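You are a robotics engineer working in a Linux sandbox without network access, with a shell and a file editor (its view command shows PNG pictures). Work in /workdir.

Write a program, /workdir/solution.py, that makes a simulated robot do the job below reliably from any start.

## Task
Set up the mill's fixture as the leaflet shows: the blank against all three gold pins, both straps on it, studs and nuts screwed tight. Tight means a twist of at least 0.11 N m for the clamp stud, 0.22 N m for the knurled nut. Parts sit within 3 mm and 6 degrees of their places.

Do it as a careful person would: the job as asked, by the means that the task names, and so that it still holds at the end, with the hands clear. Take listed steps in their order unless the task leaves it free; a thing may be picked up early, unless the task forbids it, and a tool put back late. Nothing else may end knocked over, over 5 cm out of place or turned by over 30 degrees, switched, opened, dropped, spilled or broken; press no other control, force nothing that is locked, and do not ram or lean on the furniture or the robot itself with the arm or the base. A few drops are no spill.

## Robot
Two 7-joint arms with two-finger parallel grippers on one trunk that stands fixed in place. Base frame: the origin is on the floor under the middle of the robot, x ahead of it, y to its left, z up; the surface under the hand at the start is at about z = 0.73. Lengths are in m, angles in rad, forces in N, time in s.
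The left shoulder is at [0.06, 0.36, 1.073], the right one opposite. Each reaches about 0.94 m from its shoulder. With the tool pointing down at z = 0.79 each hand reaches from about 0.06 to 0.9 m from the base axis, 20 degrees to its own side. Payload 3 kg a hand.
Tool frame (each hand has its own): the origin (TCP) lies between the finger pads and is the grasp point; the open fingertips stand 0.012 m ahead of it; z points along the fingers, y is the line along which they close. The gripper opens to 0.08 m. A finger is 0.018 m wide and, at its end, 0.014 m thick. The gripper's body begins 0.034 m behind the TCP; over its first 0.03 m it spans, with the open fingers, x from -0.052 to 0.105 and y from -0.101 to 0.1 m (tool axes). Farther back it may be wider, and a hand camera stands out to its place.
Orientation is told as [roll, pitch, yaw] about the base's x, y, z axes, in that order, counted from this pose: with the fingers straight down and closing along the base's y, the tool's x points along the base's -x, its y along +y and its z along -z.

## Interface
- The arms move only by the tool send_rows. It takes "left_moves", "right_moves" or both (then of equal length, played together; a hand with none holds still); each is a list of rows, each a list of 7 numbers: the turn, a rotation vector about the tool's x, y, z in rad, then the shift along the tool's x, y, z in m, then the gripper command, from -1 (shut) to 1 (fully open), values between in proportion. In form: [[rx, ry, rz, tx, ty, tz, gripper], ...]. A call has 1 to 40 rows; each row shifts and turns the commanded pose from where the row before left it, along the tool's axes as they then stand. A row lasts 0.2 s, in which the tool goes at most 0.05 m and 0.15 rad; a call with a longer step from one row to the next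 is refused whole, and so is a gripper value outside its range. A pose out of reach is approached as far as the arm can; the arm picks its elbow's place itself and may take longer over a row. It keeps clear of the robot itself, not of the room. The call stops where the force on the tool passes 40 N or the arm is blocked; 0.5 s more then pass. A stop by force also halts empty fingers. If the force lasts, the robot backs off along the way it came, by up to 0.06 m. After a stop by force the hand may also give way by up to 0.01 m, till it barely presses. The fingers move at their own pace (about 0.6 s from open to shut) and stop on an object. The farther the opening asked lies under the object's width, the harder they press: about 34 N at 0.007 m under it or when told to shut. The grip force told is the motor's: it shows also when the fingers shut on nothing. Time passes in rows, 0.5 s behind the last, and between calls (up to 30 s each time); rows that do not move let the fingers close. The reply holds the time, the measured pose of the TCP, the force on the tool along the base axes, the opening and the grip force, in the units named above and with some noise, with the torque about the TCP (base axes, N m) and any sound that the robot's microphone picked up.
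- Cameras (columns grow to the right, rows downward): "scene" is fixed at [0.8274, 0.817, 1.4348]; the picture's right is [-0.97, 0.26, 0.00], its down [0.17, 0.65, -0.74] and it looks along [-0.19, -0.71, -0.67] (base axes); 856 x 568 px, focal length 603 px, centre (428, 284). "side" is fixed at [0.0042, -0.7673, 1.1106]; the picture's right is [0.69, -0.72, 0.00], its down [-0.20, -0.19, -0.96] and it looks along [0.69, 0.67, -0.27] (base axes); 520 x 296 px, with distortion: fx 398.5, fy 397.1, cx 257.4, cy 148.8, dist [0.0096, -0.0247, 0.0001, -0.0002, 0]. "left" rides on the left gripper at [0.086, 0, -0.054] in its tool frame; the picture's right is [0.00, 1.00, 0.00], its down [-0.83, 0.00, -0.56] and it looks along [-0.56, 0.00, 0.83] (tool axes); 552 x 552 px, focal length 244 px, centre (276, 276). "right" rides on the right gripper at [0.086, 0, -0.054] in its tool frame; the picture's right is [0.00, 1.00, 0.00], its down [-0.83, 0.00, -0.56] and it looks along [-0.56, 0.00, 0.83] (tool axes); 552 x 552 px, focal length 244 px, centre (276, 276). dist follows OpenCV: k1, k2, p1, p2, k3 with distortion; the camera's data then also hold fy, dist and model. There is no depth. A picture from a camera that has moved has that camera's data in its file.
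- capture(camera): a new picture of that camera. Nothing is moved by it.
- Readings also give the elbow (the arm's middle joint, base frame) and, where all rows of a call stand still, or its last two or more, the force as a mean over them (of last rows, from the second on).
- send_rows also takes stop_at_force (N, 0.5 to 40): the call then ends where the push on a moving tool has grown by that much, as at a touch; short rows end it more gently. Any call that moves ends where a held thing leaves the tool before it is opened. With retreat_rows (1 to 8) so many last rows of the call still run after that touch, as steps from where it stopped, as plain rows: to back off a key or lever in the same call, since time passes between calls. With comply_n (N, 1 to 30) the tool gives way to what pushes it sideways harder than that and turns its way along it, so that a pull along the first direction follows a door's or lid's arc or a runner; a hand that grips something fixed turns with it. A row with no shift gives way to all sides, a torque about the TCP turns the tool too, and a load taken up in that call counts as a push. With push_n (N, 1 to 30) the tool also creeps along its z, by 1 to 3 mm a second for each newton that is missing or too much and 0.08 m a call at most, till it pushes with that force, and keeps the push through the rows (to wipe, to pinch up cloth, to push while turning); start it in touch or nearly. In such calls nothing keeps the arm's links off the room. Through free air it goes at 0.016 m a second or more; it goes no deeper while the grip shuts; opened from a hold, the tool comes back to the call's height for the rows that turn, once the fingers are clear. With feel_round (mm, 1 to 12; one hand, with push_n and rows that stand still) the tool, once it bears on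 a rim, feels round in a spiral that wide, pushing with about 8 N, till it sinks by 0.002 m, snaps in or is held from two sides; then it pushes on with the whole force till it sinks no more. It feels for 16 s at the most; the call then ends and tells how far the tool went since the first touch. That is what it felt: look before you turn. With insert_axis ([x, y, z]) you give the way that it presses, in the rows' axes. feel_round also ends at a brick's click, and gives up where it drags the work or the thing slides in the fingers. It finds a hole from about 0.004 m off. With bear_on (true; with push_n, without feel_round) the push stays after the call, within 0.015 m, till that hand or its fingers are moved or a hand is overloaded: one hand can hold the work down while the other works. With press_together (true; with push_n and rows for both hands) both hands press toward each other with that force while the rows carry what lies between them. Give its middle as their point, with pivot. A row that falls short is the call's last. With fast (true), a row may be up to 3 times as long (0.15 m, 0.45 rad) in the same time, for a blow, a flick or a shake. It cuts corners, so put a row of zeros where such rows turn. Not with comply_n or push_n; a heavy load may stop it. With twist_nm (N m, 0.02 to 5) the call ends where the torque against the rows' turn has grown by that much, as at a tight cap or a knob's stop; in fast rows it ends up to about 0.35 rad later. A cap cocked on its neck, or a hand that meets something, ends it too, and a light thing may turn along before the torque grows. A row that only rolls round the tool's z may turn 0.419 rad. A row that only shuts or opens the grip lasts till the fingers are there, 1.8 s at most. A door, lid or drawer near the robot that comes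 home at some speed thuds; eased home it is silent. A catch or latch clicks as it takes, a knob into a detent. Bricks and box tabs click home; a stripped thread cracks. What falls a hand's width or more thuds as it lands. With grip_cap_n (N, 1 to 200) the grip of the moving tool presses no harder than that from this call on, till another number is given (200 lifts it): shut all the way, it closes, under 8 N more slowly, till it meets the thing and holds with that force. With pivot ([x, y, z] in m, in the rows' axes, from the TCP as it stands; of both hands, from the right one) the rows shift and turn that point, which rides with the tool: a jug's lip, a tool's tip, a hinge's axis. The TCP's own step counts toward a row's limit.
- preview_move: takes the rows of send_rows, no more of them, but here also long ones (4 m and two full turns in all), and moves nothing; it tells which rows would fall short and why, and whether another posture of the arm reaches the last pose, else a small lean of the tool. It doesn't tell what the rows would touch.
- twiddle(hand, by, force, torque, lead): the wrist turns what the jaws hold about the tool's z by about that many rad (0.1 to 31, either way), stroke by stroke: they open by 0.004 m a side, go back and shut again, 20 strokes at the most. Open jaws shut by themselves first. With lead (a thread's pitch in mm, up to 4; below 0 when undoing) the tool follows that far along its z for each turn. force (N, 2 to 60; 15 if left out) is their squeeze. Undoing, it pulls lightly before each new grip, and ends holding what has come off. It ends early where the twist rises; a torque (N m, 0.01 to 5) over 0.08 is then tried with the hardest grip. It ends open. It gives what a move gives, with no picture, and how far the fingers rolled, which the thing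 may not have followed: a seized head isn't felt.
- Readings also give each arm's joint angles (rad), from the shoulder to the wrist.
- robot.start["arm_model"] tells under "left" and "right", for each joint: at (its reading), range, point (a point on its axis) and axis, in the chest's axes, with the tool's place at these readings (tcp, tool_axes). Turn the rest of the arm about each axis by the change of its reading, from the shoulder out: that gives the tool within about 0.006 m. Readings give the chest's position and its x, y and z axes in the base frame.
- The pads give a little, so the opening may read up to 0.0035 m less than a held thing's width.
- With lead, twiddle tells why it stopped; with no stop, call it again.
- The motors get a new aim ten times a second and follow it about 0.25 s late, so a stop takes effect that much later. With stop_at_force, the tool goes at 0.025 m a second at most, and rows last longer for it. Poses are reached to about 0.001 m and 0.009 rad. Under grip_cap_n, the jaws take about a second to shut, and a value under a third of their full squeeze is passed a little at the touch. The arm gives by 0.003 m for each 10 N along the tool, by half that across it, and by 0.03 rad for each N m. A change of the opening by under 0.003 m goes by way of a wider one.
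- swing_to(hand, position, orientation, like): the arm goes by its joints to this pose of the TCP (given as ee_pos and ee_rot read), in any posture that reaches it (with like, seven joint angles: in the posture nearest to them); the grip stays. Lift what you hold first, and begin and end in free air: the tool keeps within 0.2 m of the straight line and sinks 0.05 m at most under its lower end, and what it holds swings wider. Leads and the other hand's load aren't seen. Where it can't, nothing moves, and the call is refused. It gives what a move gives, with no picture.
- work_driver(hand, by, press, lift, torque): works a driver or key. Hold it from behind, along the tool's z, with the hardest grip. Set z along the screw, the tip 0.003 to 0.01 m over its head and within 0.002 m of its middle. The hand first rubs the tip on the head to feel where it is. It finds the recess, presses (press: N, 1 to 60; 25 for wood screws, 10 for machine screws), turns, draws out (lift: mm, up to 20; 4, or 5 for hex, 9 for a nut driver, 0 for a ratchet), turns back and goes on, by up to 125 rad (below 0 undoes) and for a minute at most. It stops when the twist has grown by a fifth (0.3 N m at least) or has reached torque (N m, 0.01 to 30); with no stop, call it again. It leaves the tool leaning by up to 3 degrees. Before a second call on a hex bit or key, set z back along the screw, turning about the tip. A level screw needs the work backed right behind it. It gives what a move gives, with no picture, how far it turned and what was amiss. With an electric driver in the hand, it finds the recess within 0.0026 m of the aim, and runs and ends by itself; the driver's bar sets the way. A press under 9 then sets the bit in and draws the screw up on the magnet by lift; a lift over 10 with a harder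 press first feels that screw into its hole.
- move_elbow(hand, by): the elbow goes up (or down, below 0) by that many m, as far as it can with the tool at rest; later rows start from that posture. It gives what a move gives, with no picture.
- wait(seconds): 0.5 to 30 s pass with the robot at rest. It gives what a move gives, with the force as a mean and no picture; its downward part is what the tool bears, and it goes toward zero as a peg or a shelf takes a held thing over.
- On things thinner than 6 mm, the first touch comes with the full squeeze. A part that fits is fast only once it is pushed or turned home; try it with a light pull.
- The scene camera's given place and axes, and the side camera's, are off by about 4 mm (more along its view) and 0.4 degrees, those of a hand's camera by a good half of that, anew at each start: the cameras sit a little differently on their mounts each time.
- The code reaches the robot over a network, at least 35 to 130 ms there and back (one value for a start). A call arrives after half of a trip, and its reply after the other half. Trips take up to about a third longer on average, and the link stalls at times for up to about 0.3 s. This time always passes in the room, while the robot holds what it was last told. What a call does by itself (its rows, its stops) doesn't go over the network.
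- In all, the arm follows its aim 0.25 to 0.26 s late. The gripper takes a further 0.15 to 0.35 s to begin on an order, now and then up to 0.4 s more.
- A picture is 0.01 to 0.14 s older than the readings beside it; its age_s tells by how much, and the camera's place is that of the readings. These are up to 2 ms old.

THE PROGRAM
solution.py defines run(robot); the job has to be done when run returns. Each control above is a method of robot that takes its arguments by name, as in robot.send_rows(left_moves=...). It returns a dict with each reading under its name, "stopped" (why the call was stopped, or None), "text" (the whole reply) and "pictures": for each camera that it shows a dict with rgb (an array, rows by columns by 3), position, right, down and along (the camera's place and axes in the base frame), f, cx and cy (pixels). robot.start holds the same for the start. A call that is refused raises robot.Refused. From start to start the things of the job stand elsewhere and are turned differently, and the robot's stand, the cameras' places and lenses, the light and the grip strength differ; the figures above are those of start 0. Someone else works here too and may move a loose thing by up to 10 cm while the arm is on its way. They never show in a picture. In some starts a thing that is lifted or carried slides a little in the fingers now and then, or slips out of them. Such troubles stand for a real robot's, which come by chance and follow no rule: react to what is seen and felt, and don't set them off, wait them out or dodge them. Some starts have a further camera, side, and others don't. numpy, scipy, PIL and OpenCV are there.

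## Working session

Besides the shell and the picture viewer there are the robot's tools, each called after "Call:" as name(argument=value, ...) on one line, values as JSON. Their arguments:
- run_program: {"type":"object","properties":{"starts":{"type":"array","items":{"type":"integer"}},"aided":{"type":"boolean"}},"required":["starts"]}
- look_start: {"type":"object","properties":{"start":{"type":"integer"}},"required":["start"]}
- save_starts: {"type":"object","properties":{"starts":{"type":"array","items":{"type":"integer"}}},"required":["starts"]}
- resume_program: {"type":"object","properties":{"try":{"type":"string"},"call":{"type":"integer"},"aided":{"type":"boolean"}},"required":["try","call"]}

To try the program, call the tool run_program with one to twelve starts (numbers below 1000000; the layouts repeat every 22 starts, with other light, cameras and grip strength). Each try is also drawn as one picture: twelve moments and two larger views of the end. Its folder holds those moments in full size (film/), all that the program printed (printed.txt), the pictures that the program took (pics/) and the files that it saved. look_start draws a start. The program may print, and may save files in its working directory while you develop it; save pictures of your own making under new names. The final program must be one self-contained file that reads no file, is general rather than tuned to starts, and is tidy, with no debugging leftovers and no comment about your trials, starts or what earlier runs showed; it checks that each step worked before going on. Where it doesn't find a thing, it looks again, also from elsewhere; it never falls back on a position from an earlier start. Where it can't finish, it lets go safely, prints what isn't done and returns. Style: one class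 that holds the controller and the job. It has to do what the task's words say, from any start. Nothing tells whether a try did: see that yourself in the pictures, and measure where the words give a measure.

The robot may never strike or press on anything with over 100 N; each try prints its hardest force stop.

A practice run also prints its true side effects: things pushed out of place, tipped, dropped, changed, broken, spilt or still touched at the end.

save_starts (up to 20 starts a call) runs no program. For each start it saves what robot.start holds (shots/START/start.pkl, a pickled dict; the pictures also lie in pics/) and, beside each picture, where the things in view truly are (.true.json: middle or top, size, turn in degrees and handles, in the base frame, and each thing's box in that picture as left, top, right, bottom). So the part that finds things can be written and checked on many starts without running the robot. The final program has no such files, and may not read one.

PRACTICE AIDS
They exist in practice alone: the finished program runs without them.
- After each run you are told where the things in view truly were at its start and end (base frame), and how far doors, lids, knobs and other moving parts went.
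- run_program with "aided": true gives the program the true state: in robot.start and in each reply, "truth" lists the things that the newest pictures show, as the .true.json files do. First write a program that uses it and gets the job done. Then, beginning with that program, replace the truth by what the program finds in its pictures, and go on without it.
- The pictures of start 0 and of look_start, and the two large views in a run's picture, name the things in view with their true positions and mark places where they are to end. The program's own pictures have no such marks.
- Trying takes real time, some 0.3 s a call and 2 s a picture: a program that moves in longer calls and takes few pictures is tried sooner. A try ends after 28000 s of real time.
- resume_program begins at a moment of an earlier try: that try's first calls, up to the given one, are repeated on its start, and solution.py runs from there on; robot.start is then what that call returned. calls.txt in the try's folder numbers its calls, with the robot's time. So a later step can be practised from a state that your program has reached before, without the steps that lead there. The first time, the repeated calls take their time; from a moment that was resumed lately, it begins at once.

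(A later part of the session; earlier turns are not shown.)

```bash
cd /workdir; cat src/e_plan.py src/f_arm.py
```

```text
    def posture(self, hand, tools):
        """How the arm stands, elbow up, at each tool pose; the risk is infinite where it cannot."""
        x, z = tools[:, :3, 0], tools[:, :3, 2]
        flange = tools[:, :3, 3] - 0.207 * z - self.shoulder[hand]
        forearm = unit(flange) - 0.4 * UP
        for _ in range(4):
            outward = unit(forearm - z * (forearm * z).sum(1, keepdims=True))
            wrist = flange - 0.088 * outward
            span = np.linalg.norm(wrist, axis=1, keepdims=True)
            dip = 0.212 + np.arccos(np.minimum((span ** 2 + 0.0476) / (0.7856 * span), 1))
            across = unit(np.cross(UP, wrist))
            forearm = (wrist * np.cos(dip) + np.cross(across, wrist) * np.sin(dip)) / span
        span, bend = span[:, 0], (np.cross(forearm, z) * across).sum(1)
        roll = SIDE[hand] * np.arctan2((np.cross(outward, x) * z).sum(1), -(outward * x).sum(1))
        roll = (roll - MID_ROLL + np.pi) % (2 * np.pi) - np.pi
        risk = 40 * np.maximum(span - 0.695, 0) + np.maximum(0.5 - bend, 0) + 0.2 * (roll / ROLL_SPAN) ** 6
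        risk[(span > 0.713) | (span < 0.25) | (bend < 0.2) | (np.abs(roll) > ROLL_SPAN)
             | (SIDE[hand] * tools[:, 1, 3] < -0.27)] = np.inf
        return Record(risk=risk, wrist=wrist + self.shoulder[hand], forearm=forearm, roll=roll + MID_ROLL)

    def height_maps(self, without=None):
        """The height of everything but one part on a fine grid, a layer for each of the MARGINS."""
        heights = cv2.resize(np.maximum(self.clutter, np.float32(self.table)), None, fx=2, fy=2)
        bodies = [carry(pose, body.points) for pose, body in self.bodies(without)]
        for points in sorted(bodies, key=lambda points: points[:, 2].max()):
            paint(heights, 2 * self.cells(points, AREA), points[:, 2].max())
        return cv2.merge([cv2.dilate(heights, disc(2 * beside / CELL)) + above for beside, above, _ in MARGINS])

    def intrusion(self, maps, poses, points):
        """How deep points that ride on each pose reach into each layer of the height maps."""
        to_grid = np.array([[0, 2, 0, -2 * AREA[2]], [2, 0, 0, -2 * AREA[0]], [0, 0, CELL, 0]]) / CELL
        rows, points = (to_grid @ poses).astype(np.float32), np.c_[points, np.ones(len(points))].astype(np.float32)
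        depths = np.empty((len(poses), len(MARGINS)))
        for first in range(0, len(poses), 200):
            column, row, z = rows[first:first + 200].transpose(1, 0, 2) @ points.T
            layers = cv2.split(cv2.remap(maps, column, row, cv2.INTER_NEAREST, borderMode=cv2.BORDER_REPLICATE))
            depths[first:first + 200] = np.transpose([(layer - z).max(1) for layer in layers])
        return depths

    def arm_intrusion(self, maps, hand, tools):
        """The same for the undersides of the wrist and the forearm."""
        stance, joints = self.posture(hand, tools), np.tile(np.eye(4), (3, len(tools), 1, 1))
        joints[..., :3, 3] = stance.wrist - np.reshape([0, 0.09, 0.18], (3, 1, 1)) * stance.forearm
        return self.intrusion(maps, joints.reshape(-1, 4, 4), BOWL).reshape(3, len(tools), -1).max(0)

    def rate(self, station, grasps, maps):
        """For each hand and grasp: the least risk of holding a part at a station, and in which of its poses."""
        tools = station.poses @ np.array([grasp.pose for grasp in grasps])[:, None]
        tools[..., 2, 3] += station.drop
        usable = np.array([grasp.tilt <= station.tilt and grasp.offset <= station.offset for grasp in grasps])[:, None]
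        usable = usable & (tools[..., 2, 2] < -0.45) & (np.abs(tools[..., 2, 1]) < 0.45)
        risks, tools = np.full((2, *usable.shape), np.inf), tools[usable]
        widths = np.array([grasp.width + 2 * station.gap for grasp in grasps])[np.nonzero(usable)[0]]
        reach = np.array([self.posture(hand, tools).risk for hand in HANDS])
        depths = np.full((2, len(tools), len(MARGINS)), np.inf)
        for width in set(widths):
            able = (widths == width) & (reach.min(0) < np.inf)
            depths[:, able] = np.max([self.intrusion(maps, frame(station.shift * part) @ tools[able], hand_points(width))
                                      for part in ((0, 0.5, 1) if station.shift.any() else (0,))], axis=0)
        for index, hand in enumerate(HANDS):
            able = (reach[index] < np.inf) & (depths[index, :, 0] <= 0)
            if able.any():
                depths[index, able] = np.maximum(depths[index, able], self.arm_intrusion(maps, hand, tools[able]))
        risks[:, usable] = (reach + 0.5 * (1 + tools[:, 2, 2]) + 3 * np.abs(tools[:, 2, 1]) + station.risk
                            + np.where(depths > 0, [margin[2] for margin in MARGINS], 0).sum(2))
        return risks.min(2), risks.argmin(2)

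    def way_out(self, part, maps):
        """The shortest level shift that frees a part from what overhangs it."""
        points = carry(part.pose, part.shape.points)
        rim = self.rim(points)
        if self.intrusion(maps, frame(UP * (points[:, 2].max() + 4 * MM))[None], rim)[0, 0] < 0:
            return np.zeros(3)
        shifts = np.vstack([circle(length, 0) for length in range(3, 100, 3)])
        poses = np.array([frame(shift + UP * (points[:, 2].min() + 5 * MM)) for shift in shifts])
        free = self.intrusion(maps, poses, rim)[:, 1] < 0
        return shifts[free.argmax()] * free.any()

    @staticmethod
    def rim(points):
        """Points along the edge of the shadow that a thing casts straight down on z = 0."""
        corners = points[cv2.convexHull(points[:, :2].astype(np.float32), returnPoints=False)[:, 0]]
        return np.linspace(corners, np.roll(corners, 1, axis=0), 16).reshape(-1, 3) * [1, 1, 0]

    def free_spots(self, part):
        """Places on the table, within reach of both hands if possible, each with its risk."""
        bare = np.zeros(GRID, np.uint8)
        for pose, body in self.bodies(part):
            paint(bare, self.cells(carry(pose, body.points), AREA), 1)
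        bare = self.bench & (1 - bare) & (self.clutter == 0)
        room = np.minimum(cv2.distanceTransform(bare, cv2.DIST_L2, 5) * CELL, 0.08)
        places = np.dstack([*np.indices(GRID) * CELL, np.zeros(GRID)]) + [AREA[0], AREA[2], self.table]
        reach = np.max([np.linalg.norm((places - shoulder)[..., :2], axis=2) for shoulder in self.shoulder.values()], 0)
        risk = np.where(room > 0.025, 8 * (0.08 - room) + 3 * np.maximum(reach - 0.72, 0), np.inf)
        spots = []
        while len(spots) < 6 and risk.min() < np.inf:
            cell = np.unravel_index(risk.argmin(), GRID)
            spots.append((places[cell], risk[cell]))
            risk[np.linalg.norm(places - places[cell], axis=2) < 0.08] = np.inf
        return spots

    def stopovers(self, part, rests, maps):
        """Stations at which a part can be set down to be gripped anew."""
        shape, stations = part.shape, []
        if part.name == "stud" and rests[0] is UPRIGHT:
            return [station(spun(self.fixture @ frame(np.array([*hole, -10]) * MM), SPINS), depth=10 * MM)
                    for hole in BUTTONS]
        for (place, risk), rest in itertools.product(self.free_spots(part), rests):
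            points = (shape.points - shape.middle) @ rest.T
            resting = frame(-(rest @ shape.middle) - UP * points[:, 2].min(), rest)
            round_and_upright = rest is UPRIGHT and not shape.folds
            turns = spun(frame(place), 1 if round_and_upright else 12)
            clear = self.intrusion(maps, turns, self.rim(points) + 0.01 * UP)[:, 3] < 0
            stations += [station(spun(pose @ resting, SPINS if round_and_upright else shape.folds or 2), risk=risk)
                         for pose in turns[clear]]
        return stations

    def goal(self, name, place, yaw, depth):
        pose = self.fixture @ frame(np.multiply(place, MM), turn(z=yaw))
        return station(spun(pose, KINDS[name].folds or SPINS), final=True, depth=depth * MM, gap=LEAVING_GAP,
                       **LIMITS.get(name, {}))

    def plan(self, part, goals):
        """The first move of the surest way that takes a part to one of the goals, or None."""
        maps, move = self.height_maps(part), None
        source = station(spun(part.pose, part.shape.folds or SPINS), shift=self.way_out(part, maps))
        for limit, rests, good in ((0.45, [], 0.9), (np.inf, [], 2.2), (np.inf, [UPRIGHT], 5.5),
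                                   (np.inf, [LYING, SIDEWAYS[0]][:1 + (part.name == "block")], np.inf)):
            grasps = [grasp for grasp in grasps_of(part.name) if grasp.risk < limit]
            if rests:
                added = self.stopovers(part, rests, maps)
            else:
                stations, ratings, added = [], [], [source, *goals]
            stations, ratings = stations + added, ratings + [self.rate(new, grasps, maps) for new in added]
            tables = np.array([risks for risks, _ in ratings])
            onward = np.array([0 if 0 < index <= len(goals) else np.inf for index in range(len(stations))])
            for _ in range(4):
                leaving = tables + onward[:, None, None]
                leaving[0] = np.inf
                totals = tables + leaving.min(0) + [grasp.risk for grasp in grasps]
                onward = np.minimum(onward, totals.min((1, 2)) + DETOUR)
            if totals[0].min() < np.inf:
                hand, grasp = np.unravel_index(totals[0].argmin(), totals[0].shape)
                goal = leaving[:, hand, grasp].argmin()
                move = Record(part=part, hand=HANDS[hand], grasp=grasps[grasp], risk=totals[0].min(), shift=source.shift,
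                              source=source.poses[ratings[0][1][hand, grasp]], goal=stations[goal],
                              target=stations[goal].poses[ratings[goal][1][hand, grasp]])
                if move.risk < good:
                    break
        return move

    # Moving

    def tool(self, hand):
        axes = Rotation.from_euler("xyz", self.state[f"{hand}_ee_rot"]).as_matrix() @ DOWN_POSE
        return frame(self.state[f"{hand}_ee_pos"], axes)

    def width(self, hand):
        return self.state[f"{hand}_width"] / MM

    def note(self, hand, reply, aimed=None):
        """Keeps track of the commanded pose, round which the measured one scatters."""
        self.state, doubt = reply, self.doubt[hand]
        if aimed is None or reply["stopped"]:
            self.aim[hand], doubt[:] = self.tool(hand), (20, 2)
            return
        error = np.linalg.solve(aimed, self.tool(hand))
        way = np.linalg.norm((aimed - self.aim[hand])[:3, 3])
        doubt += 0.02 + np.array([doubt[1] * (8 * way) ** 2 + 20 * (np.linalg.norm(error[:3, 3]) > 3 * MM), 0])
        trust = doubt / (doubt + 1) * (way > MM)
        doubt *= 1 - trust
        self.aim[hand] = aimed @ frame(trust[0] * error[:3, 3], turn(*trust[1] * rotvec(error[:3, :3])))

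    def send(self, hand, poses, openings=None, **options):
        """Takes the tool through poses, a row for each; tells why it stopped early, if it did."""
        openings = np.broadcast_to(self.opening[hand] if openings is None else openings, len(poses)).clip(0, 80)
        for first in range(0, len(poses), 40):
            chain = [self.aim[hand], *poses[first:first + 40]]
            steps = [np.linalg.solve(*pair) for pair in zip(chain, chain[1:])]
            rows = [[*rotvec(step[:3, :3]), *step[:3, 3], opening / 40 - 1]
                    for step, opening in zip(steps, openings[first:])]
            reply = self.robot.send_rows(**{f"{hand}_moves": np.round(rows, 6).tolist()}, **options)
            self.note(hand, reply, None if "push_n" in options else chain[-1])
            if reply["stopped"]:
                break
        self.opening[hand] = float(openings[-1])
        return self.state["stopped"]

    def grip(self, hand, opening, **options):
        self.send(hand, [self.aim[hand]], opening, **options)

    def line(self, hand, start, goal, step=0.04):
        """Poses that lead straight from one to another, with the wrist turning the way that it can."""
        ends = []
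        for pose, roll in zip((start, goal), self.posture(hand, np.array([start, goal])).roll):
            lean = unit(np.cross(pose[:3, 2], UP)) * np.arccos(np.clip(-pose[2, 2], -1, 1))
            yaw = rotvec(turn(*-lean) @ pose[:3, :3] @ DOWN_POSE)[2]
            rough = np.arctan2(*(pose[:3, 3] - self.shoulder[hand])[1::-1]) + SIDE[hand] * roll
            ends.append(np.r_[pose[:3, 3], lean[:2], rough + (yaw - rough + np.pi) % (2 * np.pi) - np.pi])
        change = np.abs(ends[1] - ends[0])
        count = int(max(np.linalg.norm(change[:3]) / step, (np.hypot(*change[3:5]) + change[5]) / 0.135)) + 1
        return [frame(at[:3], turn(*at[3:5]) @ turn(z=at[5]) @ DOWN_POSE) for at in np.linspace(*ends, count + 1)[1:]]

    def straight(self, hand, goal, step=0.02, **options):
        return self.send(hand, self.line(hand, self.aim[hand], goal, step), **options)

    def rise(self, hand, height, **options):
        return self.straight(hand, shifted(self.aim[hand], height * UP), **options)

    def headroom(self, hand, tools, load=None):
        """How far each tool pose has to rise for the hand and its load to pass well over everything."""
        maps = self.height_maps(load)
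        points = hand_points(max(self.opening[hand], round(self.width(hand), -1)))
        if load:
            points = np.vstack([points, carry(load.held, load.shape.points)])
        depths = np.maximum(self.intrusion(maps, tools, points), self.arm_intrusion(maps, hand, tools))
        return np.maximum(depths[:, -1], self.table + 0.07 - (tools[:, 2, :3] @ points.T).min(1) - tools[:, 2, 3]) + 0.015

    def travel(self, hand, goal, opening=None, load=None):
        """Rises, crosses over everything on the way and comes down to the goal; the other hand makes room."""
        if self.active not in (hand, None):
            self.park(self.active)
        self.active = hand
        if opening is not None:
            self.opening[hand] = opening
        start = self.aim[hand]
        way = np.array([start, *self.line(hand, start, goal, 0.02)])
        level = (way[:, 2, 3] + self.headroom(hand, way, load)).max()
        over = [shifted(pose, UP * max(level - pose[2, 3], 0)) for pose in (start, goal)]
        poses = (self.line(hand, start, over[0], 0.03) + [over[0]] + self.line(hand, *over) + [over[1]]
                 + self.line(hand, over[1], goal, 0.02) + [goal])
        stopped = self.send(hand, poses)
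        log("  travel", hand, goal[:3, 3] * 1000, "level %.3f" % level, len(poses), "err", (self.tool(hand) - goal)[:3, 3] * 1000, rotvec(self.tool(hand)[:3, :3] @ goal[:3, :3].T) * 100, np.array(self.state[hand + "_joint angles"]))  #D
        return not stopped and np.abs(self.tool(hand) - goal).max() < 0.03

    def park(self, hand):
        self.active = None
        self.travel(hand, frame((0.40, 0.50 * SIDE[hand], self.table + 0.32), DOWN_POSE))
        self.active = None

    # Looking

    def look(self, hand):
        view = self.make_view(hand, self.robot.capture(camera=hand)["pictures"][hand], self.width(hand) * MM)
        if hand in self.gains:
            self.label(view)
            for part in self.parts:
                if "tray" in part.name and part.pose is not None:
                    self.hide(view, part.pose, part.shape.pieces[0])
        return view

    def viewpoint(self, hand, point, lean, yaw, distance):
        """A tool pose from which the hand's camera sees a point; lean and yaw count from the arm's line."""
        toward = unit((point - self.shoulder[hand]) * [1, 1, 0])
        axes = turn(z=np.arctan2(toward[1], toward[0])) @ turn(y=-lean) @ turn(z=yaw) @ DOWN_POSE
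        sight = unit(CAMERA_MOUNT[:3, 2] - 0.15 * CAMERA_MOUNT[:3, 1])
        tool = frame(point - axes @ (distance * sight + CAMERA_MOUNT[:3, 3]), axes)
        tools = np.array([shifted(tool, -back * toward) for back in np.arange(0, 0.4, 0.01)])
        tools[:, 2, 3] += np.maximum(self.headroom(hand, tools), 0)
        return tools[(self.posture(hand, tools).risk < 0.5).argmax()]

    def sweep(self, hand, yaw=0.0):
        """Pictures of the hand's half of the table."""
        views = []
        for x, pitch, y in [(0.55, 0.2, y) for y in (0.1, 0.32, 0.54)] + [(0.745, 0, y) for y in (0.54, 0.32, 0.1)]:
            axes = turn(z=yaw * SIDE[hand]) @ turn(y=pitch) @ DOWN_POSE
            self.travel(hand, frame((x, y * SIDE[hand], self.table + 0.25), axes), 80)
            views.append(self.look(hand))
        return views

    def get_bearings(self):
        """Finds the fixture, calibrates both hand cameras on it, and maps the table."""
        self.park("right")
        views = {hand: self.sweep(hand) for hand in HANDS}
        rings = [found for hand in HANDS for view in views[hand]
                 if (found := self.gold_rings(view, self.table + PLATE_HEIGHT))]
        if not rings:
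            raise RuntimeError("the fixture was not found")
        middle = np.median([found[0].mean(0) for found in rings], axis=0) - np.r_[np.mean(PINS, axis=0), 0] * MM
        for hand in reversed(HANDS):
            for lean, yaw in ((0, 0), (0.3, 0), (0, 1.3), (0.3, 1.3), (0.3, -1.3), (0, -1.3)):
                tool = self.viewpoint(hand, middle, lean, yaw, 0.21)
                self.travel(hand, shifted(tool, UP * max(middle[2] + 0.09 - tool[2, 3], 0)))
                views[hand].append(self.look(hand))
            misfit = self.calibrate(hand, views[hand])
            log("calibrated", hand, misfit, self.plate[hand][:3, 3] * 1000, self.mount[hand][:3, 3] * 1000)  #D
            if misfit > 0.7:
                raise RuntimeError(f"the {hand} camera could not be calibrated on the fixture")
        left, right = self.plate.values()
        self.fixture = frame((left[:3, 3] + right[:3, 3]) / 2, left[:3, :3])
        self.table = self.fixture[2, 3] - PLATE_HEIGHT
        for hand in HANDS:
            self.balance(hand, views[hand])
            for view in views[hand]:
                self.label(view)
        views = views["left"] + views["right"]
        self.map_table(views)
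        self.search(self.parts, views)
        self.map_clutter(views)
```

```bash
cd /workdir; cat src/g_act.py src/h_job.py; cat dev/dbg.py
```

```text
    # Finding a part again

    def inspect(self, part, point, radius, distance):
        """Looks for a part round a point, from three sides."""
        reach = {hand: np.linalg.norm(point - self.shoulder[hand]) - 0.1 * (hand == self.active) for hand in HANDS}
        hand, views = min(reach, key=reach.get), []
        for yaw in (1.3, 0, -1.3):
            self.travel(hand, self.viewpoint(hand, point, 0, yaw, distance), 80)
            views.append(self.look(hand))
            keep_view("inspect_" + part.name, views[-1])  #D
        corners = np.round(self.cells(point + [[-radius], [radius]], AREA)[:, ::-1]).clip(0, GRID)
        part.pose, part.score = None, 0
        self.search([part], views, (corners * CELL + [AREA[0], AREA[2]]).T.ravel(), thorough=True)
        log("inspect", part.name, point * 1000, radius, "->", part.score, *describe(part))  #D

    def find(self, part, point):
        """Finds a part and its exact pose: near a point, else round about, else anywhere on the table."""
        for attempt in range(4):
            if point is not None:
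                self.inspect(part, point, 0.035, 0.17)
                if part.score > CLEAR - 0.04 * attempt:
                    part.inspected = True
                    return
            if attempt == 0 and point is not None:
                self.inspect(part, point, 0.16, 0.28)
            elif attempt < 3:
                self.search_table(part, (0, 0.9, -0.9)[attempt])
            point = None if part.pose is None else carry(part.pose, part.shape.middle)
        raise RuntimeError(f"a {part.name} cannot be found")

    def search_table(self, part, yaw):
        views = [view for hand in sorted(HANDS, key=lambda hand: hand != self.active) for view in self.sweep(hand, yaw)]
        part.pose, part.score = None, 0
        self.search([part], views, thorough=True)

    # Taking and leaving

    def take(self, move):
        """Grips a part and lifts it; tells whether it is in the hand."""
        hand, part, grasp = move.hand, move.part, move.grasp
        if not self.travel(hand, shifted(move.source @ grasp.pose, HOVER * UP), grasp.width + 2 * TAKING_GAP):
            return False
        view = self.look(hand)
        seen = self.fit([view], part.shape, move.source, (0.004, 0.004, 1e-5, 1e-4, 1e-4, 0.1 if part.shape.folds or abs(move.source[2, 2]) < 0.9 else 1e-4), (7, 4, 2, 1.5))
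        score = self.match([view], part.shape, seen)
        strayed = np.linalg.norm(carry(seen, part.shape.points) - carry(move.source, part.shape.points), axis=1).max()
        keep_view("hover_" + part.name, view, name_=part.name, prior=move.source, pose=seen)  #D
        log("hover", part.name, "score", score, "moved", (seen - move.source)[:3, 3] * 1000, strayed * 1000, "others", [(p.name, round(float(self.match([view], p.shape, p.pose)), 2)) for p in self.parts if p is not part and p.pose is not None and not p.goal and "tray" not in p.name and np.linalg.norm((p.pose - seen)[:3, 3]) < 0.15 and self.best_views([view], p.pose, p.shape, 1)])  #D
        if (score < LIKELY or strayed > 4 * MM) and not part.inspected or score < 0.15:
            return False
        part.pose = seen if strayed < 4 * MM else move.source
        tool = part.pose @ grasp.pose
        self.straight(hand, shifted(tool, (HOVER - 0.012) * UP))
        self.straight(hand, tool, stop_at_force=4)
        log("down", (self.tool(hand) - tool)[:3, 3] * 1000, self.state[hand + "_ft_force"])  #D
        if self.tool(hand)[2, 3] - tool[2, 3] < 3 * MM:
            if self.state["stopped"]:
                self.rise(hand, 0.7 * MM)
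            self.grip(hand, 0)
            log("gripped", self.width(hand), grasp.width, self.state[hand + "_ft_force"], self.state[hand + "_finger_force"])  #D
            if -3.5 < self.width(hand) - grasp.width < 1.5:
                part.held = np.linalg.solve(self.tool(hand), part.pose)
                part.held[1, 3] -= carry(part.held, part.shape.middle)[1]
                if move.shift.any():
                    self.rise(hand, 2 * MM)
                    self.straight(hand, shifted(self.aim[hand], move.shift), stop_at_force=15)
                if not self.rise(hand, 0.03, stop_at_force=15) and self.holds(hand, grasp):
                    log("lifted", self.width(hand), self.state[hand + "_ft_force"])  #D
                    return True
        self.let_go(hand, grasp.width + 2 * TAKING_GAP)
        return False

    def holds(self, hand, grasp):
        return self.width(hand) > grasp.width - 4

    def let_go(self, hand, opening):
        self.grip(hand, opening)
        self.rise(hand, HOVER)

    def check_hold(self, hand, part):
        """Measures how the part sits between the fingers."""
        view, tool = self.look(hand), self.tool(hand)
        pose = self.fit([view], part.shape, tool @ part.held, (0.002, 0.0002, 0.002, 0.002, 0.05, 0.002), (8, 4, 2, 1.5), tool[:3, :3])
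        held = np.linalg.solve(tool, pose)
        keep_view("held_" + part.name, view, name_=part.name, prior=tool @ part.held, pose=pose, tool=tool)  #D
        log("held", part.name, "edges", self.edge_match([view], part.shape, tool @ part.held)[0], self.edge_match([view], part.shape, pose)[0], "shift", (carry(held, part.shape.middle) - carry(part.held, part.shape.middle)) * 1000, "turn", np.degrees(rotvec(held[:3, :3] @ part.held[:3, :3].T)))  #D
        part.held = held

    def leave(self, move):
        """Brings the held part to its goal and lets go of it there; tells whether it got there."""
        hand, part, goal = move.hand, move.part, move.goal
        target = self.plate[hand] @ np.linalg.solve(self.fixture, move.target)
        screwed = goal.final and part.name in SCREWS
        if screwed:
            target = self.wound_back(hand, target @ np.linalg.inv(part.held), target) @ part.held

        def tool_at(height):
            return shifted(target, height * UP) @ np.linalg.inv(part.held)

        def short():
            return (self.tool(hand) @ part.held - target)[2, 3]

        for attempt in range(3):
            if not self.travel(hand, tool_at(goal.depth + 0.025), load=part) or not self.holds(hand, move.grasp):
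                return False
            self.check_hold(hand, part)
            self.straight(hand, tool_at(goal.depth + 0.013))
            self.straight(hand, tool_at(goal.depth + 0.006))
            log("above", (self.tool(hand) - tool_at(goal.depth + 0.006))[:3, 3] * 1000)  #D
            self.straight(hand, tool_at(-6 * MM), stop_at_force=goal.push)
            log("touch", short() * 1000, (self.tool(hand) - tool_at(0))[:2, 3] * 1000, self.state[hand + "_ft_force"])  #D
            allowed = goal.drop + (goal.depth + 4 * MM if screwed else 3 * MM)
            if goal.depth and self.holds(hand, move.grasp) and (short() > allowed or screwed and attempt):
                self.send(hand, [self.aim[hand]] * 2, push_n=max(goal.push, 8), feel_round=3,
                          insert_axis=(-self.aim[hand][2, :3]).tolist())
                log("felt", short() * 1000, (self.tool(hand) - tool_at(0))[:2, 3] * 1000, self.state[hand + "_ft_force"])  #D
            if not self.holds(hand, move.grasp):
                return False
            if short() < allowed and (not screwed or self.start_thread(hand, target)):
                break
            self.rise(hand, goal.depth + 0.02 - short())
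        else:
            return False
        if screwed:
            self.screw_home(hand, move, target)
        elif goal.final and part.name == "blank":
            self.bed_blank(hand, move.grasp)
        part.pose = move.target
        self.let_go(hand, move.grasp.width + 2 * goal.gap)
        return True

    def wound_back(self, hand, tool, axis):
        """A tool pose turned back about an upright axis, as far as the wrist goes."""
        angle = ROLL_SPAN + SIDE[hand] * (MID_ROLL - self.posture(hand, tool[None]).roll[0])
        pivot = frame(axis[:3, 3])
        return pivot @ frame(axes=turn(z=angle)) @ np.linalg.inv(pivot) @ tool

    def start_thread(self, hand, axis):
        """Turns a stud or nut under a light push; tells whether it then stands a light pull."""
        pivot = frame(axis[:3, 3])
        poses = [pivot @ frame(axes=turn(z=-angle)) @ np.linalg.inv(pivot) @ self.aim[hand]
                 for angle in np.linspace(0, 2 * ROLL_SPAN, 39)[1:]]
        self.send(hand, poses, push_n=6, twist_nm=0.15)
        brief(self, hand, "started")  #D
        caught = bool(self.rise(hand, 7 * MM, stop_at_force=8)) and self.width(hand) > 5
        brief(self, hand, "pulled")  #D
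        return caught

    def screw_home(self, hand, move, target):
        """Runs a started stud or nut down with a grip that slips at the seat, then tightens it."""
        thread, width = SCREWS[move.part.name], move.grasp.width
        height, strokes = move.goal.depth - LEAD * ROLL_SPAN / np.pi, np.linspace(0, 1, 15)[1:]
        while height > -LEAD / 2:
            start = shifted(target, (max(height, 0) + MM) * UP) @ frame(move.grasp.pose[:3, 3], DOWN_POSE)
            start = self.wound_back(hand, start, target) @ frame(axes=turn(z=ROLL_SPAN - STROKE / 2))
            self.grip(hand, width + 8)
            turned = (rotvec(start[:3, :3].T @ self.aim[hand][:3, :3])[2] + 0.1) % (2 * np.pi) - 0.1
            self.straight(hand, start @ frame(axes=turn(z=turned)))
            back = [self.aim[hand] @ frame(axes=turn(z=-turned * share)) for share in np.linspace(0, 1, 16)[1:]]
            self.send(hand, back + back[-1:], [width + 8] * len(back) + [0], grip_cap_n=thread.clutch)
            brief(self, hand, "shut")  #D
            if not self.holds(hand, move.grasp):
                break
            onward = [self.aim[hand] @ frame(UP * LEAD * angle / (2 * np.pi), turn(z=angle)) for angle in STROKE * strokes]
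            stopped = self.send(hand, onward, twist_nm=0.09)
            brief(self, hand, "stroke %.1f" % (height * 1000))  #D
            height -= LEAD * STROKE / (2 * np.pi)
            if stopped and height < 2 * LEAD:
                break
        self.grip(hand, 0, grip_cap_n=200)
        reply = self.robot.twiddle(hand=hand, by=12, force=30, torque=thread.torque, lead=LEAD / MM)
        self.note(hand, reply)
        log("twiddle", reply["text"].split("\n")[-1], {k: v for k, v in reply.items() if not k.startswith(("left", "right", "chest", "text", "pictures", "truth"))})  #D

    def bed_blank(self, hand, grasp):
        """Slides the blank to the end pin, then lets a finger push it square against the side pins."""
        ahead, left = self.plate[hand][:3, :2].T
        for way in (left, ahead):
            self.straight(hand, shifted(self.aim[hand], 8 * MM * way), stop_at_force=9)
            brief(self, hand, "slid")  #D
        self.grip(hand, grasp.width + 8)
        self.straight(hand, shifted(self.aim[hand], 10 * MM * ahead), stop_at_force=9)
        brief(self, hand, "pushed")  #D
        self.straight(hand, shifted(self.aim[hand], -4 * MM * ahead))

    def check_place(self, hand, part):
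        """Tells whether the part is seen where it was left."""
        view = self.look(hand)
        pose = self.plate[hand] @ np.linalg.solve(self.fixture, part.pose)
        seen = self.fit([view], part.shape, pose, (0.001, 0.001, 0.003, 1e-4, 1e-4, 0.03 if part.shape.folds else 1e-4), (6, 3, 2, 1.5))
        score = self.match([view], part.shape, seen)
        keep_view("placed_" + part.name, view, name_=part.name, prior=pose, pose=seen)  #D
        log("placed", part.name, "score", score, "edges", self.edge_match([view], part.shape, seen)[0], "off", (seen - pose)[:3, 3] * 1000, np.degrees(rotvec(seen[:3, :3] @ pose[:3, :3].T)[2]))  #D
        return True

    # The job

    def carry_out(self, move):
        """Takes a part to the move's goal, and finds it again if that goes wrong."""
        hand, part = move.hand, move.part
        log("MOVE", part.name, hand, "final" if move.goal.final else "relay", "risk", move.risk, "grasp", move.grasp.risk, move.grasp.width, move.grasp.pose[:3, 3] * 1000, "tilts", np.degrees(np.arccos([-(pose @ move.grasp.pose)[2, 2] for pose in (move.source, move.target)])), "from", move.source[:3, 3] * 1000, "to", move.target[:3, 3] * 1000, "shift", move.shift * 1000)  #D
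        if not self.take(move):
            self.find(part, carry(part.pose, part.shape.middle))
        elif self.leave(move):
            part.inspected = False
            if not move.goal.final:
                part.score = 1
            elif self.check_place(hand, part):
                part.goal = move.goal
            else:
                self.find(part, carry(part.pose, part.shape.middle))
        else:
            if self.holds(hand, move.grasp):
                back = station([move.source], depth=0.015, drop=0.015)
                self.leave(Record(**vars(move) | dict(goal=back, target=shifted(move.source, move.shift))))
            below = self.tool(hand)[:3, 3] * [1, 1, 0] + (self.table + 0.03) * UP
            self.let_go(hand, move.grasp.width + 2 * TAKING_GAP)
            self.find(part, below)

    def make_room(self, part):
        """A move that takes a loose neighbour out of the way, or None."""
        others = [other for other in self.parts if other is not part and other.shape.faces
                  and other.goal is None and other.pose is not None]
        for other in sorted(others, key=lambda other: np.linalg.norm((other.pose - part.pose)[:3, 3]))[:3]:
            spots = [spot for spot in self.stopovers(other, [UPRIGHT], self.height_maps(other))
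                     if np.linalg.norm((spot.poses[0] - part.pose)[:3, 3]) > 0.14]
            if np.linalg.norm((other.pose - part.pose)[:3, 3]) < 0.12 and spots and (move := self.plan(other, spots)):
                return move
        return None

    def install(self, name, goals):
        """Brings all parts of one sort to their places, the hardest to handle first."""
        for _ in range(10 * len(goals)):
            checkpoint(self)  #D
            loose = [part for part in self.parts if part.name == name and part.goal is None]
            if not loose:
                return
            for part in loose:
                if part.pose is None:
                    self.find(part, None)
                elif not part.inspected and (part.score < CLEAR or part.pose[2, 2] < 0.999):
                    self.find(part, carry(part.pose, part.shape.middle))
            free = [goal for goal in goals if not any(
                part.goal and np.array_equal(part.goal.poses, goal.poses) for part in self.parts)]
            moves = [move for part in loose if (move := self.plan(part, free))]
            if moves:
                self.carry_out(max(moves, key=lambda move: move.risk))
            elif not loose[0].inspected:
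                self.find(loose[0], carry(loose[0].pose, loose[0].shape.middle))
            elif move := self.make_room(loose[0]):
                self.carry_out(move)
            else:
                raise RuntimeError(f"no grip takes a {name} to its place")
        raise RuntimeError(f"a {name} does not go into its place")

    def work(self):
        try:
            resumed(self)  #D
            self.get_bearings()
            for p in self.parts: log(p.name, *describe(p), p.score)  #D
            for name, steps in itertools.groupby(STEPS, lambda step: step[0]):
                self.install(name, [self.goal(*step) for step in steps])
        except (RuntimeError, self.robot.Refused) as trouble:
            log("TROUBLE", trouble)  #D
            left = [part.name for part in self.parts if part.shape.faces and part.goal is None]
            print(f"Not finished: {trouble}. Still to be fitted: {', '.join(left)}.")
        if self.active:
            self.park(self.active)


def run(robot):
    cv2.setNumThreads(1)
    job = FixtureJob(robot)
    attach(job)  #D
    job.work()
import numpy as np, cv2, os, time, pickle
_S={'f':None,'job':None,'n':0}
np.set_printoptions(suppress=True,precision=2,linewidth=200)
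def log(*a):
    j=_S['job']
    if j is None: return
    if _S['f'] is None: _S['f']=open('log.txt','w',buffering=1); _S['t0']=time.time()
    print('%4d %6.1f %5.0f %4.0f'%(_S['n'],j.state['clock'],time.time()-_S['t0'],time.process_time()),*[('%.2f'%x if isinstance(x,(float,np.floating)) else x) for x in a],file=_S['f'])
class Counted:
    def __init__(s,r): s.r=r; s.start=r.start; s.Refused=r.Refused
    def __getattr__(s,k):
        f=getattr(s.r,k)
        def g(**kw):
            _S['n']+=1; r=f(**kw)
            if r.get('stopped') or 'ound' in r.get('text','') and k!='capture':
                log('   ..',k,{a:b for a,b in kw.items() if 'moves' not in a},'|',' '.join(l for l in r['text'].split('\n') if not l.startswith(('left_','right_','chest','clock','left joints','right joints')))[:500])
            return r
        return g
def attach(j):
    _S['job']=j; j.robot=Counted(j.robot)
def keep(name,**k):
    pickle.dump(k,open('%04d_%s.pkl'%(_S['n'],name),'wb'))
def keep_view(name,v,**k):
    cv2.imwrite('%04d_%s.png'%(_S['n'],name),v.rgb[:,:,::-1])
    keep(name,view={a:b for a,b in vars(v).items() if a not in('rgb','cover','labels','field')},**k)
FIELDS=('aim','doubt','opening','mount','plate','gains','table','fixture','active','bench','covered','clutter')
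def checkpoint(j,name='cp'):
    import zlib
    d={k:getattr(j,k) for k in FIELDS}; d['parts']=[{k:v for k,v in vars(p).items() if k!='shape'} for p in j.parts]
    open('%04d_%s.z'%(_S['n'],name),'wb').write(zlib.compress(pickle.dumps(d)))
def restore(j,fn):
    import zlib
    d=pickle.loads(zlib.decompress(open(fn,'rb').read()))
    for p,q in zip(j.parts,d.pop('parts')): vars(p).update(q)
    vars(j).update(d); _S['n']=int(os.path.basename(fn)[:4])
def describe(p):
    if p.pose is None: return [None]
    return [(p.pose[:3,:3]@p.shape.middle+p.pose[:3,3])*1000,'tilt %.0f'%np.degrees(np.arccos(np.clip(p.pose[2,2],-1,1)))]
def brief(j,h,tag=''):
    s=j.state; log(tag,'pos',np.array(s[h+'_ee_pos'])*1000,'q7 %.2f'%s[h+'_joint angles'][6],'F',s[h+'_ft_force'],'T',s[h+'_wrist_torque'],'w %.1f'%(s[h+'_width']*1000),'grip',s[h+'_finger_force'],s['stopped'])
def resumed(j):
    if j.state['clock']>1:
        restore(j,open('/workdir/dev/resume.txt').read().strip()); j.get_bearings=lambda:None
```

```bash
cd /workdir; cat runs/016_start9/log.txt | grep -v "travel" | cut -c1-260 | sed -n 1,400p | awk '{ $3=""; $4=""; print }' | grep -n -A200 "MOVE blank" | cut -c1-260 | head -130
```

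```text
190:281 662.1   MOVE blank right final risk 0.85 grasp 0.40 50 [ 9.69 0. 16.61] tilts [10. 10.] from [ 529.86 -211.76 730.82] to [612.61 -22.23 804.82] shift [0. 0. 0.]
191-284 674.6   hover blank score 0.85 moved [-0.4 -0.6 -0. ] 1.05 others [('strap', 0.74)]
192-286 677.7   down [ 0.03 -0.12 0.98] [-0.3, -0.2, 0.3]
193-287 679.4   gripped 49.70 50 [-0.6, 0.0, 2.5] 40.20
194-288 681.2   lifted 49.70 [0.5, 0.2, -5.0]
195-290 686.2   held blank edges 0.05 0.34 shift [-0.57 -0.03 2.21] turn [-0. -2.81 0.01]
196-292 687.8   above [0.03 0.29 0.27]
197-293 687.8   .. send_rows {'stop_at_force': 4} | stopped in row 2 (right hand): the force on the tool changed by as much as was asked; the commanded pose now lies on the row's line, as far along as the tool got
198-293 689.8   touch -0.75 [-1.27 -0.11] [0.8, 0.6, -3.2]
199-294 690.7   slid pos [612.1 -4.5 823.9] q7 -1.09 F [0.2, -0.6, -3.2] T [0.1, -0.1, 0.03] w 49.7 grip 40.50 None
200-295 690.7   .. send_rows {'stop_at_force': 9} | stopped in row 1 (right hand): the force on the tool changed by as much as was asked; the commanded pose now lies on the row's line, as far along as the tool got
201-295 692.0   slid pos [617.1 -4.9 824.2] q7 -1.10 F [-0.7, -0.2, -3.8] T [0.12, 0.03, 0.01] w 49.7 grip 40.70 stopped in row 1 (right hand): the force on the tool changed by as much as was asked; the commanded pose now lies on the row's line, as far
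202-297 693.3   .. send_rows {'stop_at_force': 9} | stopped in row 1 (right hand): the force on the tool changed by as much as was asked; the commanded pose now lies on the row's line, as far along as the tool got
203-297 694.5   pushed pos [621. -4.2 824.2] q7 -1.10 F [-3.5, -0.6, 1.9] T [-0.01, -0.01, -0.02] w 58.3 grip 1.50 stopped in row 1 (right hand): the force on the tool changed by as much as was asked; the commanded pose now lies on the row's line, as
204-301 697.7   placed blank score 0.25 edges 0.25 off [ 0.12 -0.26 -1.47] 0.03
205-301 697.7   MOVE strap right final risk 0.86 grasp 0.56 30 [-1.22 0. 16.89] tilts [10. 10.] from [ 501.45 -465.32 730.82] to [ 614.7 -113.23 832.82] shift [0. 0. 0.]
206-303 703.0   hover strap score 0.74 moved [ 0.15 0.13 -0. ] 0.29 others []
207-305 706.2   down [-0.47 1.25 -1.21] [0.2, 0.8, 0.4]
208-306 707.4   gripped 29.80 30 [-0.5, -0.7, -0.2] 41.30
209-307 709.1   lifted 29.80 [0.5, -0.1, -2.3]
210-309 713.5   held strap edges 0.66 0.69 shift [ 0.12 -0.02 -0.4 ] turn [ 0. 0.37 -0. ]
211-311 715.2   above [ 0.47 0.2 -0.32]
212-312 715.2   .. send_rows {'stop_at_force': 4} | stopped in row 3 (right hand): the force on the tool changed by as much as was asked; the commanded pose now lies on the row's line, as far along as the tool got
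213-312 717.6   touch 0.28 [0.77 0. ] [0.2, 0.6, -2.9]
214-315 719.9   placed strap score 0.76 edges 0.76 off [ 0.93 0.18 -1.47] 0.38
215-315 719.9   MOVE strap right final risk 0.56 grasp 0.38 30 [ 0. 0. 17.5] tilts [0. 0.] from [ 590.81 -313.14 730.82] to [614.52 72.77 832.82] shift [0. 0. 0.]
216-317 725.5   hover strap score 0.66 moved [ 0.27 -0.13 -0. ] 0.42 others [('nut', 0.7), ('washer', 0.56)]
217-319 728.7   down [0.12 0.98 0.88] [-0.2, 0.2, 0.1]
218-320 729.8   gripped 29.80 30 [-0.1, -0.3, 0.2] 41.30
219-321 731.6   lifted 29.80 [0.3, 0.1, -2.8]
220-323 737.0   held strap edges 0.41 0.67 shift [ 0.63 -0.07 1.12] turn [-0. 0.15 -0. ]
221-325 738.6   above [-0.19 0.5 -0.24]
222-326 738.6   .. send_rows {'stop_at_force': 4} | stopped in row 3 (right hand): the force on the tool changed by as much as was asked; the commanded pose now lies on the row's line, as far along as the tool got
223-326 741.1   touch -1.44 [-0.29 0.7 ] [-0.2, -0.6, -2.6]
224-329 743.5   placed strap score 0.76 edges 0.76 off [-0.21 0.39 -1.12] -0.18
225-329 743.5   MOVE washer right final risk 0.17 grasp 0.07 26 [0. 0. 9.5] tilts [0. 0.] from [ 680.04 -243.27 750.82] to [ 614.7 -113.23 846.82] shift [0. 0. 0.]
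226-331 747.9   hover washer score 0.46 moved [ 0.31 -0.31 -0. ] 0.44 others [('washer', 0.46)]
227-333 751.1   down [ 0.55 -1.02 0.58] [0.2, -0.3, 0.2]
228-334 752.2   gripped 24.50 26 [-0.3, 0.4, -0.5] 41.50
229-335 754.0   lifted 24.50 [-0.1, 0.1, 0.3]
230-337 757.1   held washer edges 0.38 0.48 shift [-0.28 -0.01 -0.5 ] turn [ 0. -0.16 -0. ]
231-339 758.7   above [ 0.61 -0.23 -0.22]
232-340 758.7   .. send_rows {'stop_at_force': 4} | stopped in row 2 (right hand): the force on the tool changed by as much as was asked; the commanded pose now lies on the row's line, as far along as the tool got
233-340 760.5   touch 2.48 [-0.39 -0.73] [0.2, -0.8, 0.7]
234-343 762.9   placed washer score 0.63 edges 0.63 off [-0.09 0.03 -0.01] -0.00
235-343 762.9   MOVE washer right final risk 0.17 grasp 0.07 26 [0. 0. 9.5] tilts [0. 0.] from [ 679.98 -289.31 750.82] to [614.52 72.77 846.82] shift [0. 0. 0.]
236-345 766.4   hover washer score 0.59 moved [ 0.56 0.29 -0. ] 0.63 others [('nut', 0.75)]
237-347 769.6   down [-1.34 0.12 -0.32] [-0.2, 1.0, 0.4]
238-348 770.8   gripped 24.60 26 [-1.0, 0.2, 0.2] 40.80
239-349 772.5   lifted 24.60 [0.0, 0.6, 0.0]
240-351 776.7   held washer edges 0.64 0.69 shift [-0.34 -0. 0.03] turn [-0. 0.64 -0. ]
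241-353 778.4   above [ 0.23 0.11 -0.45]
242-354 778.4   .. send_rows {'stop_at_force': 4} | stopped in row 2 (right hand): the force on the tool changed by as much as was asked; the commanded pose now lies on the row's line, as far along as the tool got
243-354 780.1   touch 2.35 [0.63 1.11] [-0.5, 0.1, 0.4]
244-357 782.7   placed washer score 0.57 edges 0.57 off [ 0.57 -0.01 -0.13] 0.00
245-357 782.7   MOVE nut right final risk 0.04 grasp 0.04 34 [ 0. 0. 18.] tilts [0. 0.] from [ 693.15 -362.46 742.82] to [ 614.7 -113.23 851.82] shift [0. 0. 0.]
246-359 788.1   hover nut score 0.79 moved [ 0.45 0.13 -0. ] 0.47 others [('nut', 0.74)]
247-361 791.3   down [-1. -0.47 -0.42] [0.0, 0.9, 0.4]
248-362 792.8   gripped 32.50 34 [-0.3, 0.1, 0.1] 40.70
249-363 794.6   lifted 32.50 [-0.6, -0.2, -0.9]
250-365 801.2   held nut edges 0.60 0.66 shift [-0.06 0. 0.33] turn [-0. 0.56 0. ]
251-367 802.8   above [-0.61 0.26 -0.84]
252-368 802.8   .. send_rows {'stop_at_force': 4} | stopped in row 2 (right hand): the force on the tool changed by as much as was asked; the commanded pose now lies on the row's line, as far along as the tool got
253-368 804.4   touch 8.16 [-0.61 -0.14] [0.0, 0.0, 0.0]
254-369 812.5   started pos [ 614.8 -113.3 877.2] q7 1.40 F [-0.2, 1.7, 3.7] T [0.04, 0.0, 0.05] w 32.5 grip 41.10 None
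255-370 812.5   .. send_rows {'stop_at_force': 8} | stopped in row 1 (right hand): the force on the tool changed by as much as was asked; the commanded pose now lies on the row's line, as far along as the tool got
256-370 813.6   pulled pos [ 614.8 -113.2 877.2] q7 1.40 F [0.5, 0.5, 0.2] T [0.03, -0.04, -0.01] w 32.5 grip 41.30 stopped in row 1 (right hand): the force on the tool changed by as much as was asked; the commanded pose now lies on the row's line, as
257-373 820.6   shut pos [ 614.6 -113.7 881.1] q7 -3.60 F [-2.3, 1.0, 0.9] T [0.0, 0.02, 0.02] w 33.8 grip 12.30 None
258-374 824.7   stroke 11.8 pos [ 615. -112.4 879.9] q7 1.64 F [-1.3, 4.1, 0.7] T [0.08, -0.01, -0.03] w 32.9 grip 8.40 None
259-377 831.8   shut pos [ 614.9 -113.2 879.7] q7 -3.59 F [0.7, 2.4, 1.1] T [0.0, -0.01, 0.03] w 33.0 grip 11.80 None
260-378 835.2   stroke 10.4 pos [ 615. -113. 878.9] q7 1.63 F [3.2, 5.2, -0.1] T [0.02, 0.02, 0.04] w 33.0 grip 10.60 None
261-381 842.5   shut pos [ 614.6 -113.6 880.1] q7 -3.61 F [0.4, 1.8, -0.2] T [0.01, -0.02, 0.03] w 32.7 grip 11.50 None
262-382 845.9   stroke 9.0 pos [ 614.8 -113.3 878.6] q7 1.63 F [0.8, 4.3, 1.0] T [0.05, 0.01, 0.01] w 32.8 grip 11.20 None
263-385 852.6   shut pos [ 614.2 -114.2 878.9] q7 -3.59 F [-2.8, 1.2, 0.0] T [0.01, 0.03, 0.02] w 33.1 grip 12.00 None
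264-386 856.0   stroke 7.7 pos [ 615. -113.9 877.6] q7 1.62 F [-0.4, 2.9, 1.6] T [-0.03, -0.01, -0.03] w 32.6 grip 10.80 None
265-389 862.9   shut pos [ 614.6 -113.8 876. ] q7 -3.61 F [-2.0, 2.4, 1.1] T [0.01, 0.01, 0.01] w 32.9 grip 11.60 None
266-390 866.2   stroke 6.3 pos [ 614.8 -113.4 875.3] q7 1.62 F [-2.9, 2.8, 0.5] T [0.02, 0.12, 0.0] w 32.8 grip 11.10 None
267-393 873.3   shut pos [ 614.8 -113.7 875.7] q7 -3.60 F [-1.0, 2.6, -0.5] T [-0.02, 0.0, 0.03] w 32.7 grip 11.30 None
268-394 873.3   .. send_rows {'twist_nm': 0.09} | stopped in row 12 (right hand): the torque grew by the amount asked; the commanded pose is now the measured one
269-394 876.2   stroke 5.0 pos [ 615.3 -113.1 874.8] q7 0.27 F [0.0, -0.3, 0.4] T [-0.01, 0.02, -0.09] w 33.2 grip 10.90 stopped in row 12 (right hand): the torque grew by the amount asked; the commanded pose is now the measured one
270-397 883.1   shut pos [ 614.7 -113.5 873.8] q7 -3.60 F [0.0, -0.2, -0.5] T [0.01, 0.02, 0.0] w 32.9 grip 11.60 None
271-398 883.1   .. send_rows {'twist_nm': 0.09} | stopped in row 2 (right hand): the torque grew by the amount asked; the commanded pose is now the measured one
272-398 884.0   stroke 3.6 pos [ 614.5 -113.4 873.7] q7 -3.46 F [0.1, -1.5, 1.3] T [0.0, -0.02, -0.02] w 33.0 grip 11.90 stopped in row 2 (right hand): the torque grew by the amount asked; the commanded pose is now the measured one
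273-400 885.3   .. twiddle {'hand': 'right', 'by': 12, 'force': 30, 'torque': 0.32, 'lead': 1.5} | fingers rolled: 0.314 strokes: 2 stopped: the twist at the wrist rose to the torque asked for
274-400 900.1   twiddle stopped: the twist at the wrist rose to the torque asked for {'stopped': 'the twist at the wrist rose to the torque asked for', 'clock': 900.1, 'fingers rolled': 0.314, 'strokes': 2}
275-403 902.4   placed nut score 0.79 edges 0.79 off [ 0.05 -0.15 -0.77] 0.00
276-403 902.4   MOVE nut right final risk 0.03 grasp 0.03 34 [ 0. 0. 17.] tilts [0. 0.] from [ 692.14 -441.52 742.82] to [614.52 72.77 851.82] shift [0. 0. 0.]
277-405 909.5   hover nut score 0.71 moved [ 0.07 0.16 -0. ] 0.17 others []
278-407 912.8   down [ 0.59 -0.24 -0.12] [0.4, -1.3, 0.4]
279-408 914.5   gripped 32.70 34 [-0.1, -0.4, 0.0] 41.00
280-409 916.2   lifted 32.70 [-0.1, -0.2, -0.7]
281-411 924.0   held nut edges 0.57 0.61 shift [-0.24 0.01 -0.12] turn [-0. 0.67 -0. ]
282-413 925.7   above [-1. -0.46 0.1 ]
283-414 925.7   .. send_rows {'stop_at_force': 4} | stopped in row 2 (right hand): the force on the tool changed by as much as was asked; the commanded pose now lies on the row's line, as far along as the tool got
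284-414 927.0   touch 8.70 [-0.1 0.44] [-0.7, 0.4, 0.9]
285-415 935.2   started pos [614.9 72.6 875.7] q7 1.54 F [0.4, 0.7, 4.3] T [-0.01, 0.01, 0.01] w 32.7 grip 41.00 None
286-416 935.2   .. send_rows {'stop_at_force': 8} | stopped in row 1 (right hand): the force on the tool changed by as much as was asked; the commanded pose now lies on the row's line, as far along as the tool got
287-416 936.3   pulled pos [615. 72.7 875.7] q7 1.54 F [1.4, 0.9, 0.3] T [-0.01, 0.02, -0.02] w 32.7 grip 40.80 stopped in row 1 (right hand): the force on the tool changed by as much as was asked; the commanded pose now lies on the row's line, as far
288-419 943.2   shut pos [614.4 72.3 878.1] q7 -3.45 F [2.8, -0.5, 0.2] T [0.01, -0.01, -0.02] w 33.5 grip 11.90 None
289-420 946.6   stroke 11.8 pos [614.8 73.2 877.5] q7 1.78 F [2.3, 4.7, 1.0] T [0.0, -0.04, 0.02] w 32.9 grip 8.00 None
290-423 953.9   shut pos [614.2 71.3 879.9] q7 -3.46 F [-0.3, 0.1, 0.3] T [0.02, -0.01, 0.02] w 33.0 grip 11.60 None
291-424 957.3   stroke 10.4 pos [615. 72.6 879.1] q7 1.78 F [0.0, 3.0, 0.8] T [0.04, 0.01, -0.07] w 32.6 grip 11.40 None
292-427 964.4   shut pos [614.8 72.4 878.8] q7 -3.46 F [1.4, 2.5, 0.2] T [0.04, 0.0, 0.05] w 33.2 grip 11.00 None
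293-428 967.7   stroke 9.0 pos [615.1 73. 877.6] q7 1.79 F [0.3, 4.2, -0.1] T [0.06, 0.0, -0.02] w 32.9 grip 10.60 None
294-431 974.9   shut pos [614.3 71.6 876.5] q7 -3.45 F [-0.4, 0.0, -0.6] T [0.0, 0.0, 0.06] w 33.1 grip 11.60 None
295-432 978.4   stroke 7.7 pos [614.8 72.6 875.6] q7 1.77 F [4.3, 1.1, 0.0] T [-0.02, 0.06, -0.05] w 32.8 grip 10.90 None
296-435 985.7   shut pos [614.3 71.2 875.8] q7 -3.46 F [0.3, -0.7, -0.4] T [-0.03, -0.06, -0.02] w 32.7 grip 11.60 None
297-436 989.0   stroke 6.3 pos [615. 72.4 874.7] q7 1.77 F [-0.2, 1.4, -0.1] T [0.03, 0.03, -0.04] w 33.0 grip 10.90 None
298-439 995.7   shut pos [614.7 71.7 874. ] q7 -3.46 F [0.0, -0.2, -0.7] T [0.0, 0.02, 0.03] w 33.2 grip 12.10 None
299-440 995.7   .. send_rows {'twist_nm': 0.09} | stopped in row 12 (right hand): the torque grew by the amount asked; the commanded pose is now the measured one
300-440 998.6   stroke 5.0 pos [615. 72.8 873.3] q7 0.41 F [-0.1, 0.6, 0.5] T [-0.04, -0.03, 0.02] w 32.9 grip 10.70 stopped in row 12 (right hand): the torque grew by the amount asked; the commanded pose is now the measured one
301-443 1005.5   shut pos [615.3 73.2 873.6] q7 -3.45 F [0.4, 1.2, 0.1] T [0.04, 0.07, 0.02] w 32.9 grip 11.10 None
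302-444 1005.5   .. send_rows {'twist_nm': 0.09} | stopped in row 2 (right hand): the torque grew by the amount asked; the commanded pose is now the measured one
303-444 1006.4   stroke 3.6 pos [615.2 73. 873.4] q7 -3.33 F [0.0, -1.8, 0.1] T [-0.02, 0.04, -0.01] w 33.0 grip 11.10 stopped in row 2 (right hand): the torque grew by the amount asked; the commanded pose is now the measured one
304-446 1007.7   .. twiddle {'hand': 'right', 'by': 12, 'force': 30, 'torque': 0.32, 'lead': 1.5} | fingers rolled: 0.192 strokes: 2 stopped: the twist at the wrist rose to the torque asked for
305-446 1021.6   twiddle stopped: the twist at the wrist rose to the torque asked for {'stopped': 'the twist at the wrist rose to the torque asked for', 'clock': 1021.6, 'fingers rolled': 0.192, 'strokes': 2}
306-449 1023.9   placed nut score 0.76 edges 0.76 off [ 0.38 -0.37 -1.14] 0.00
```

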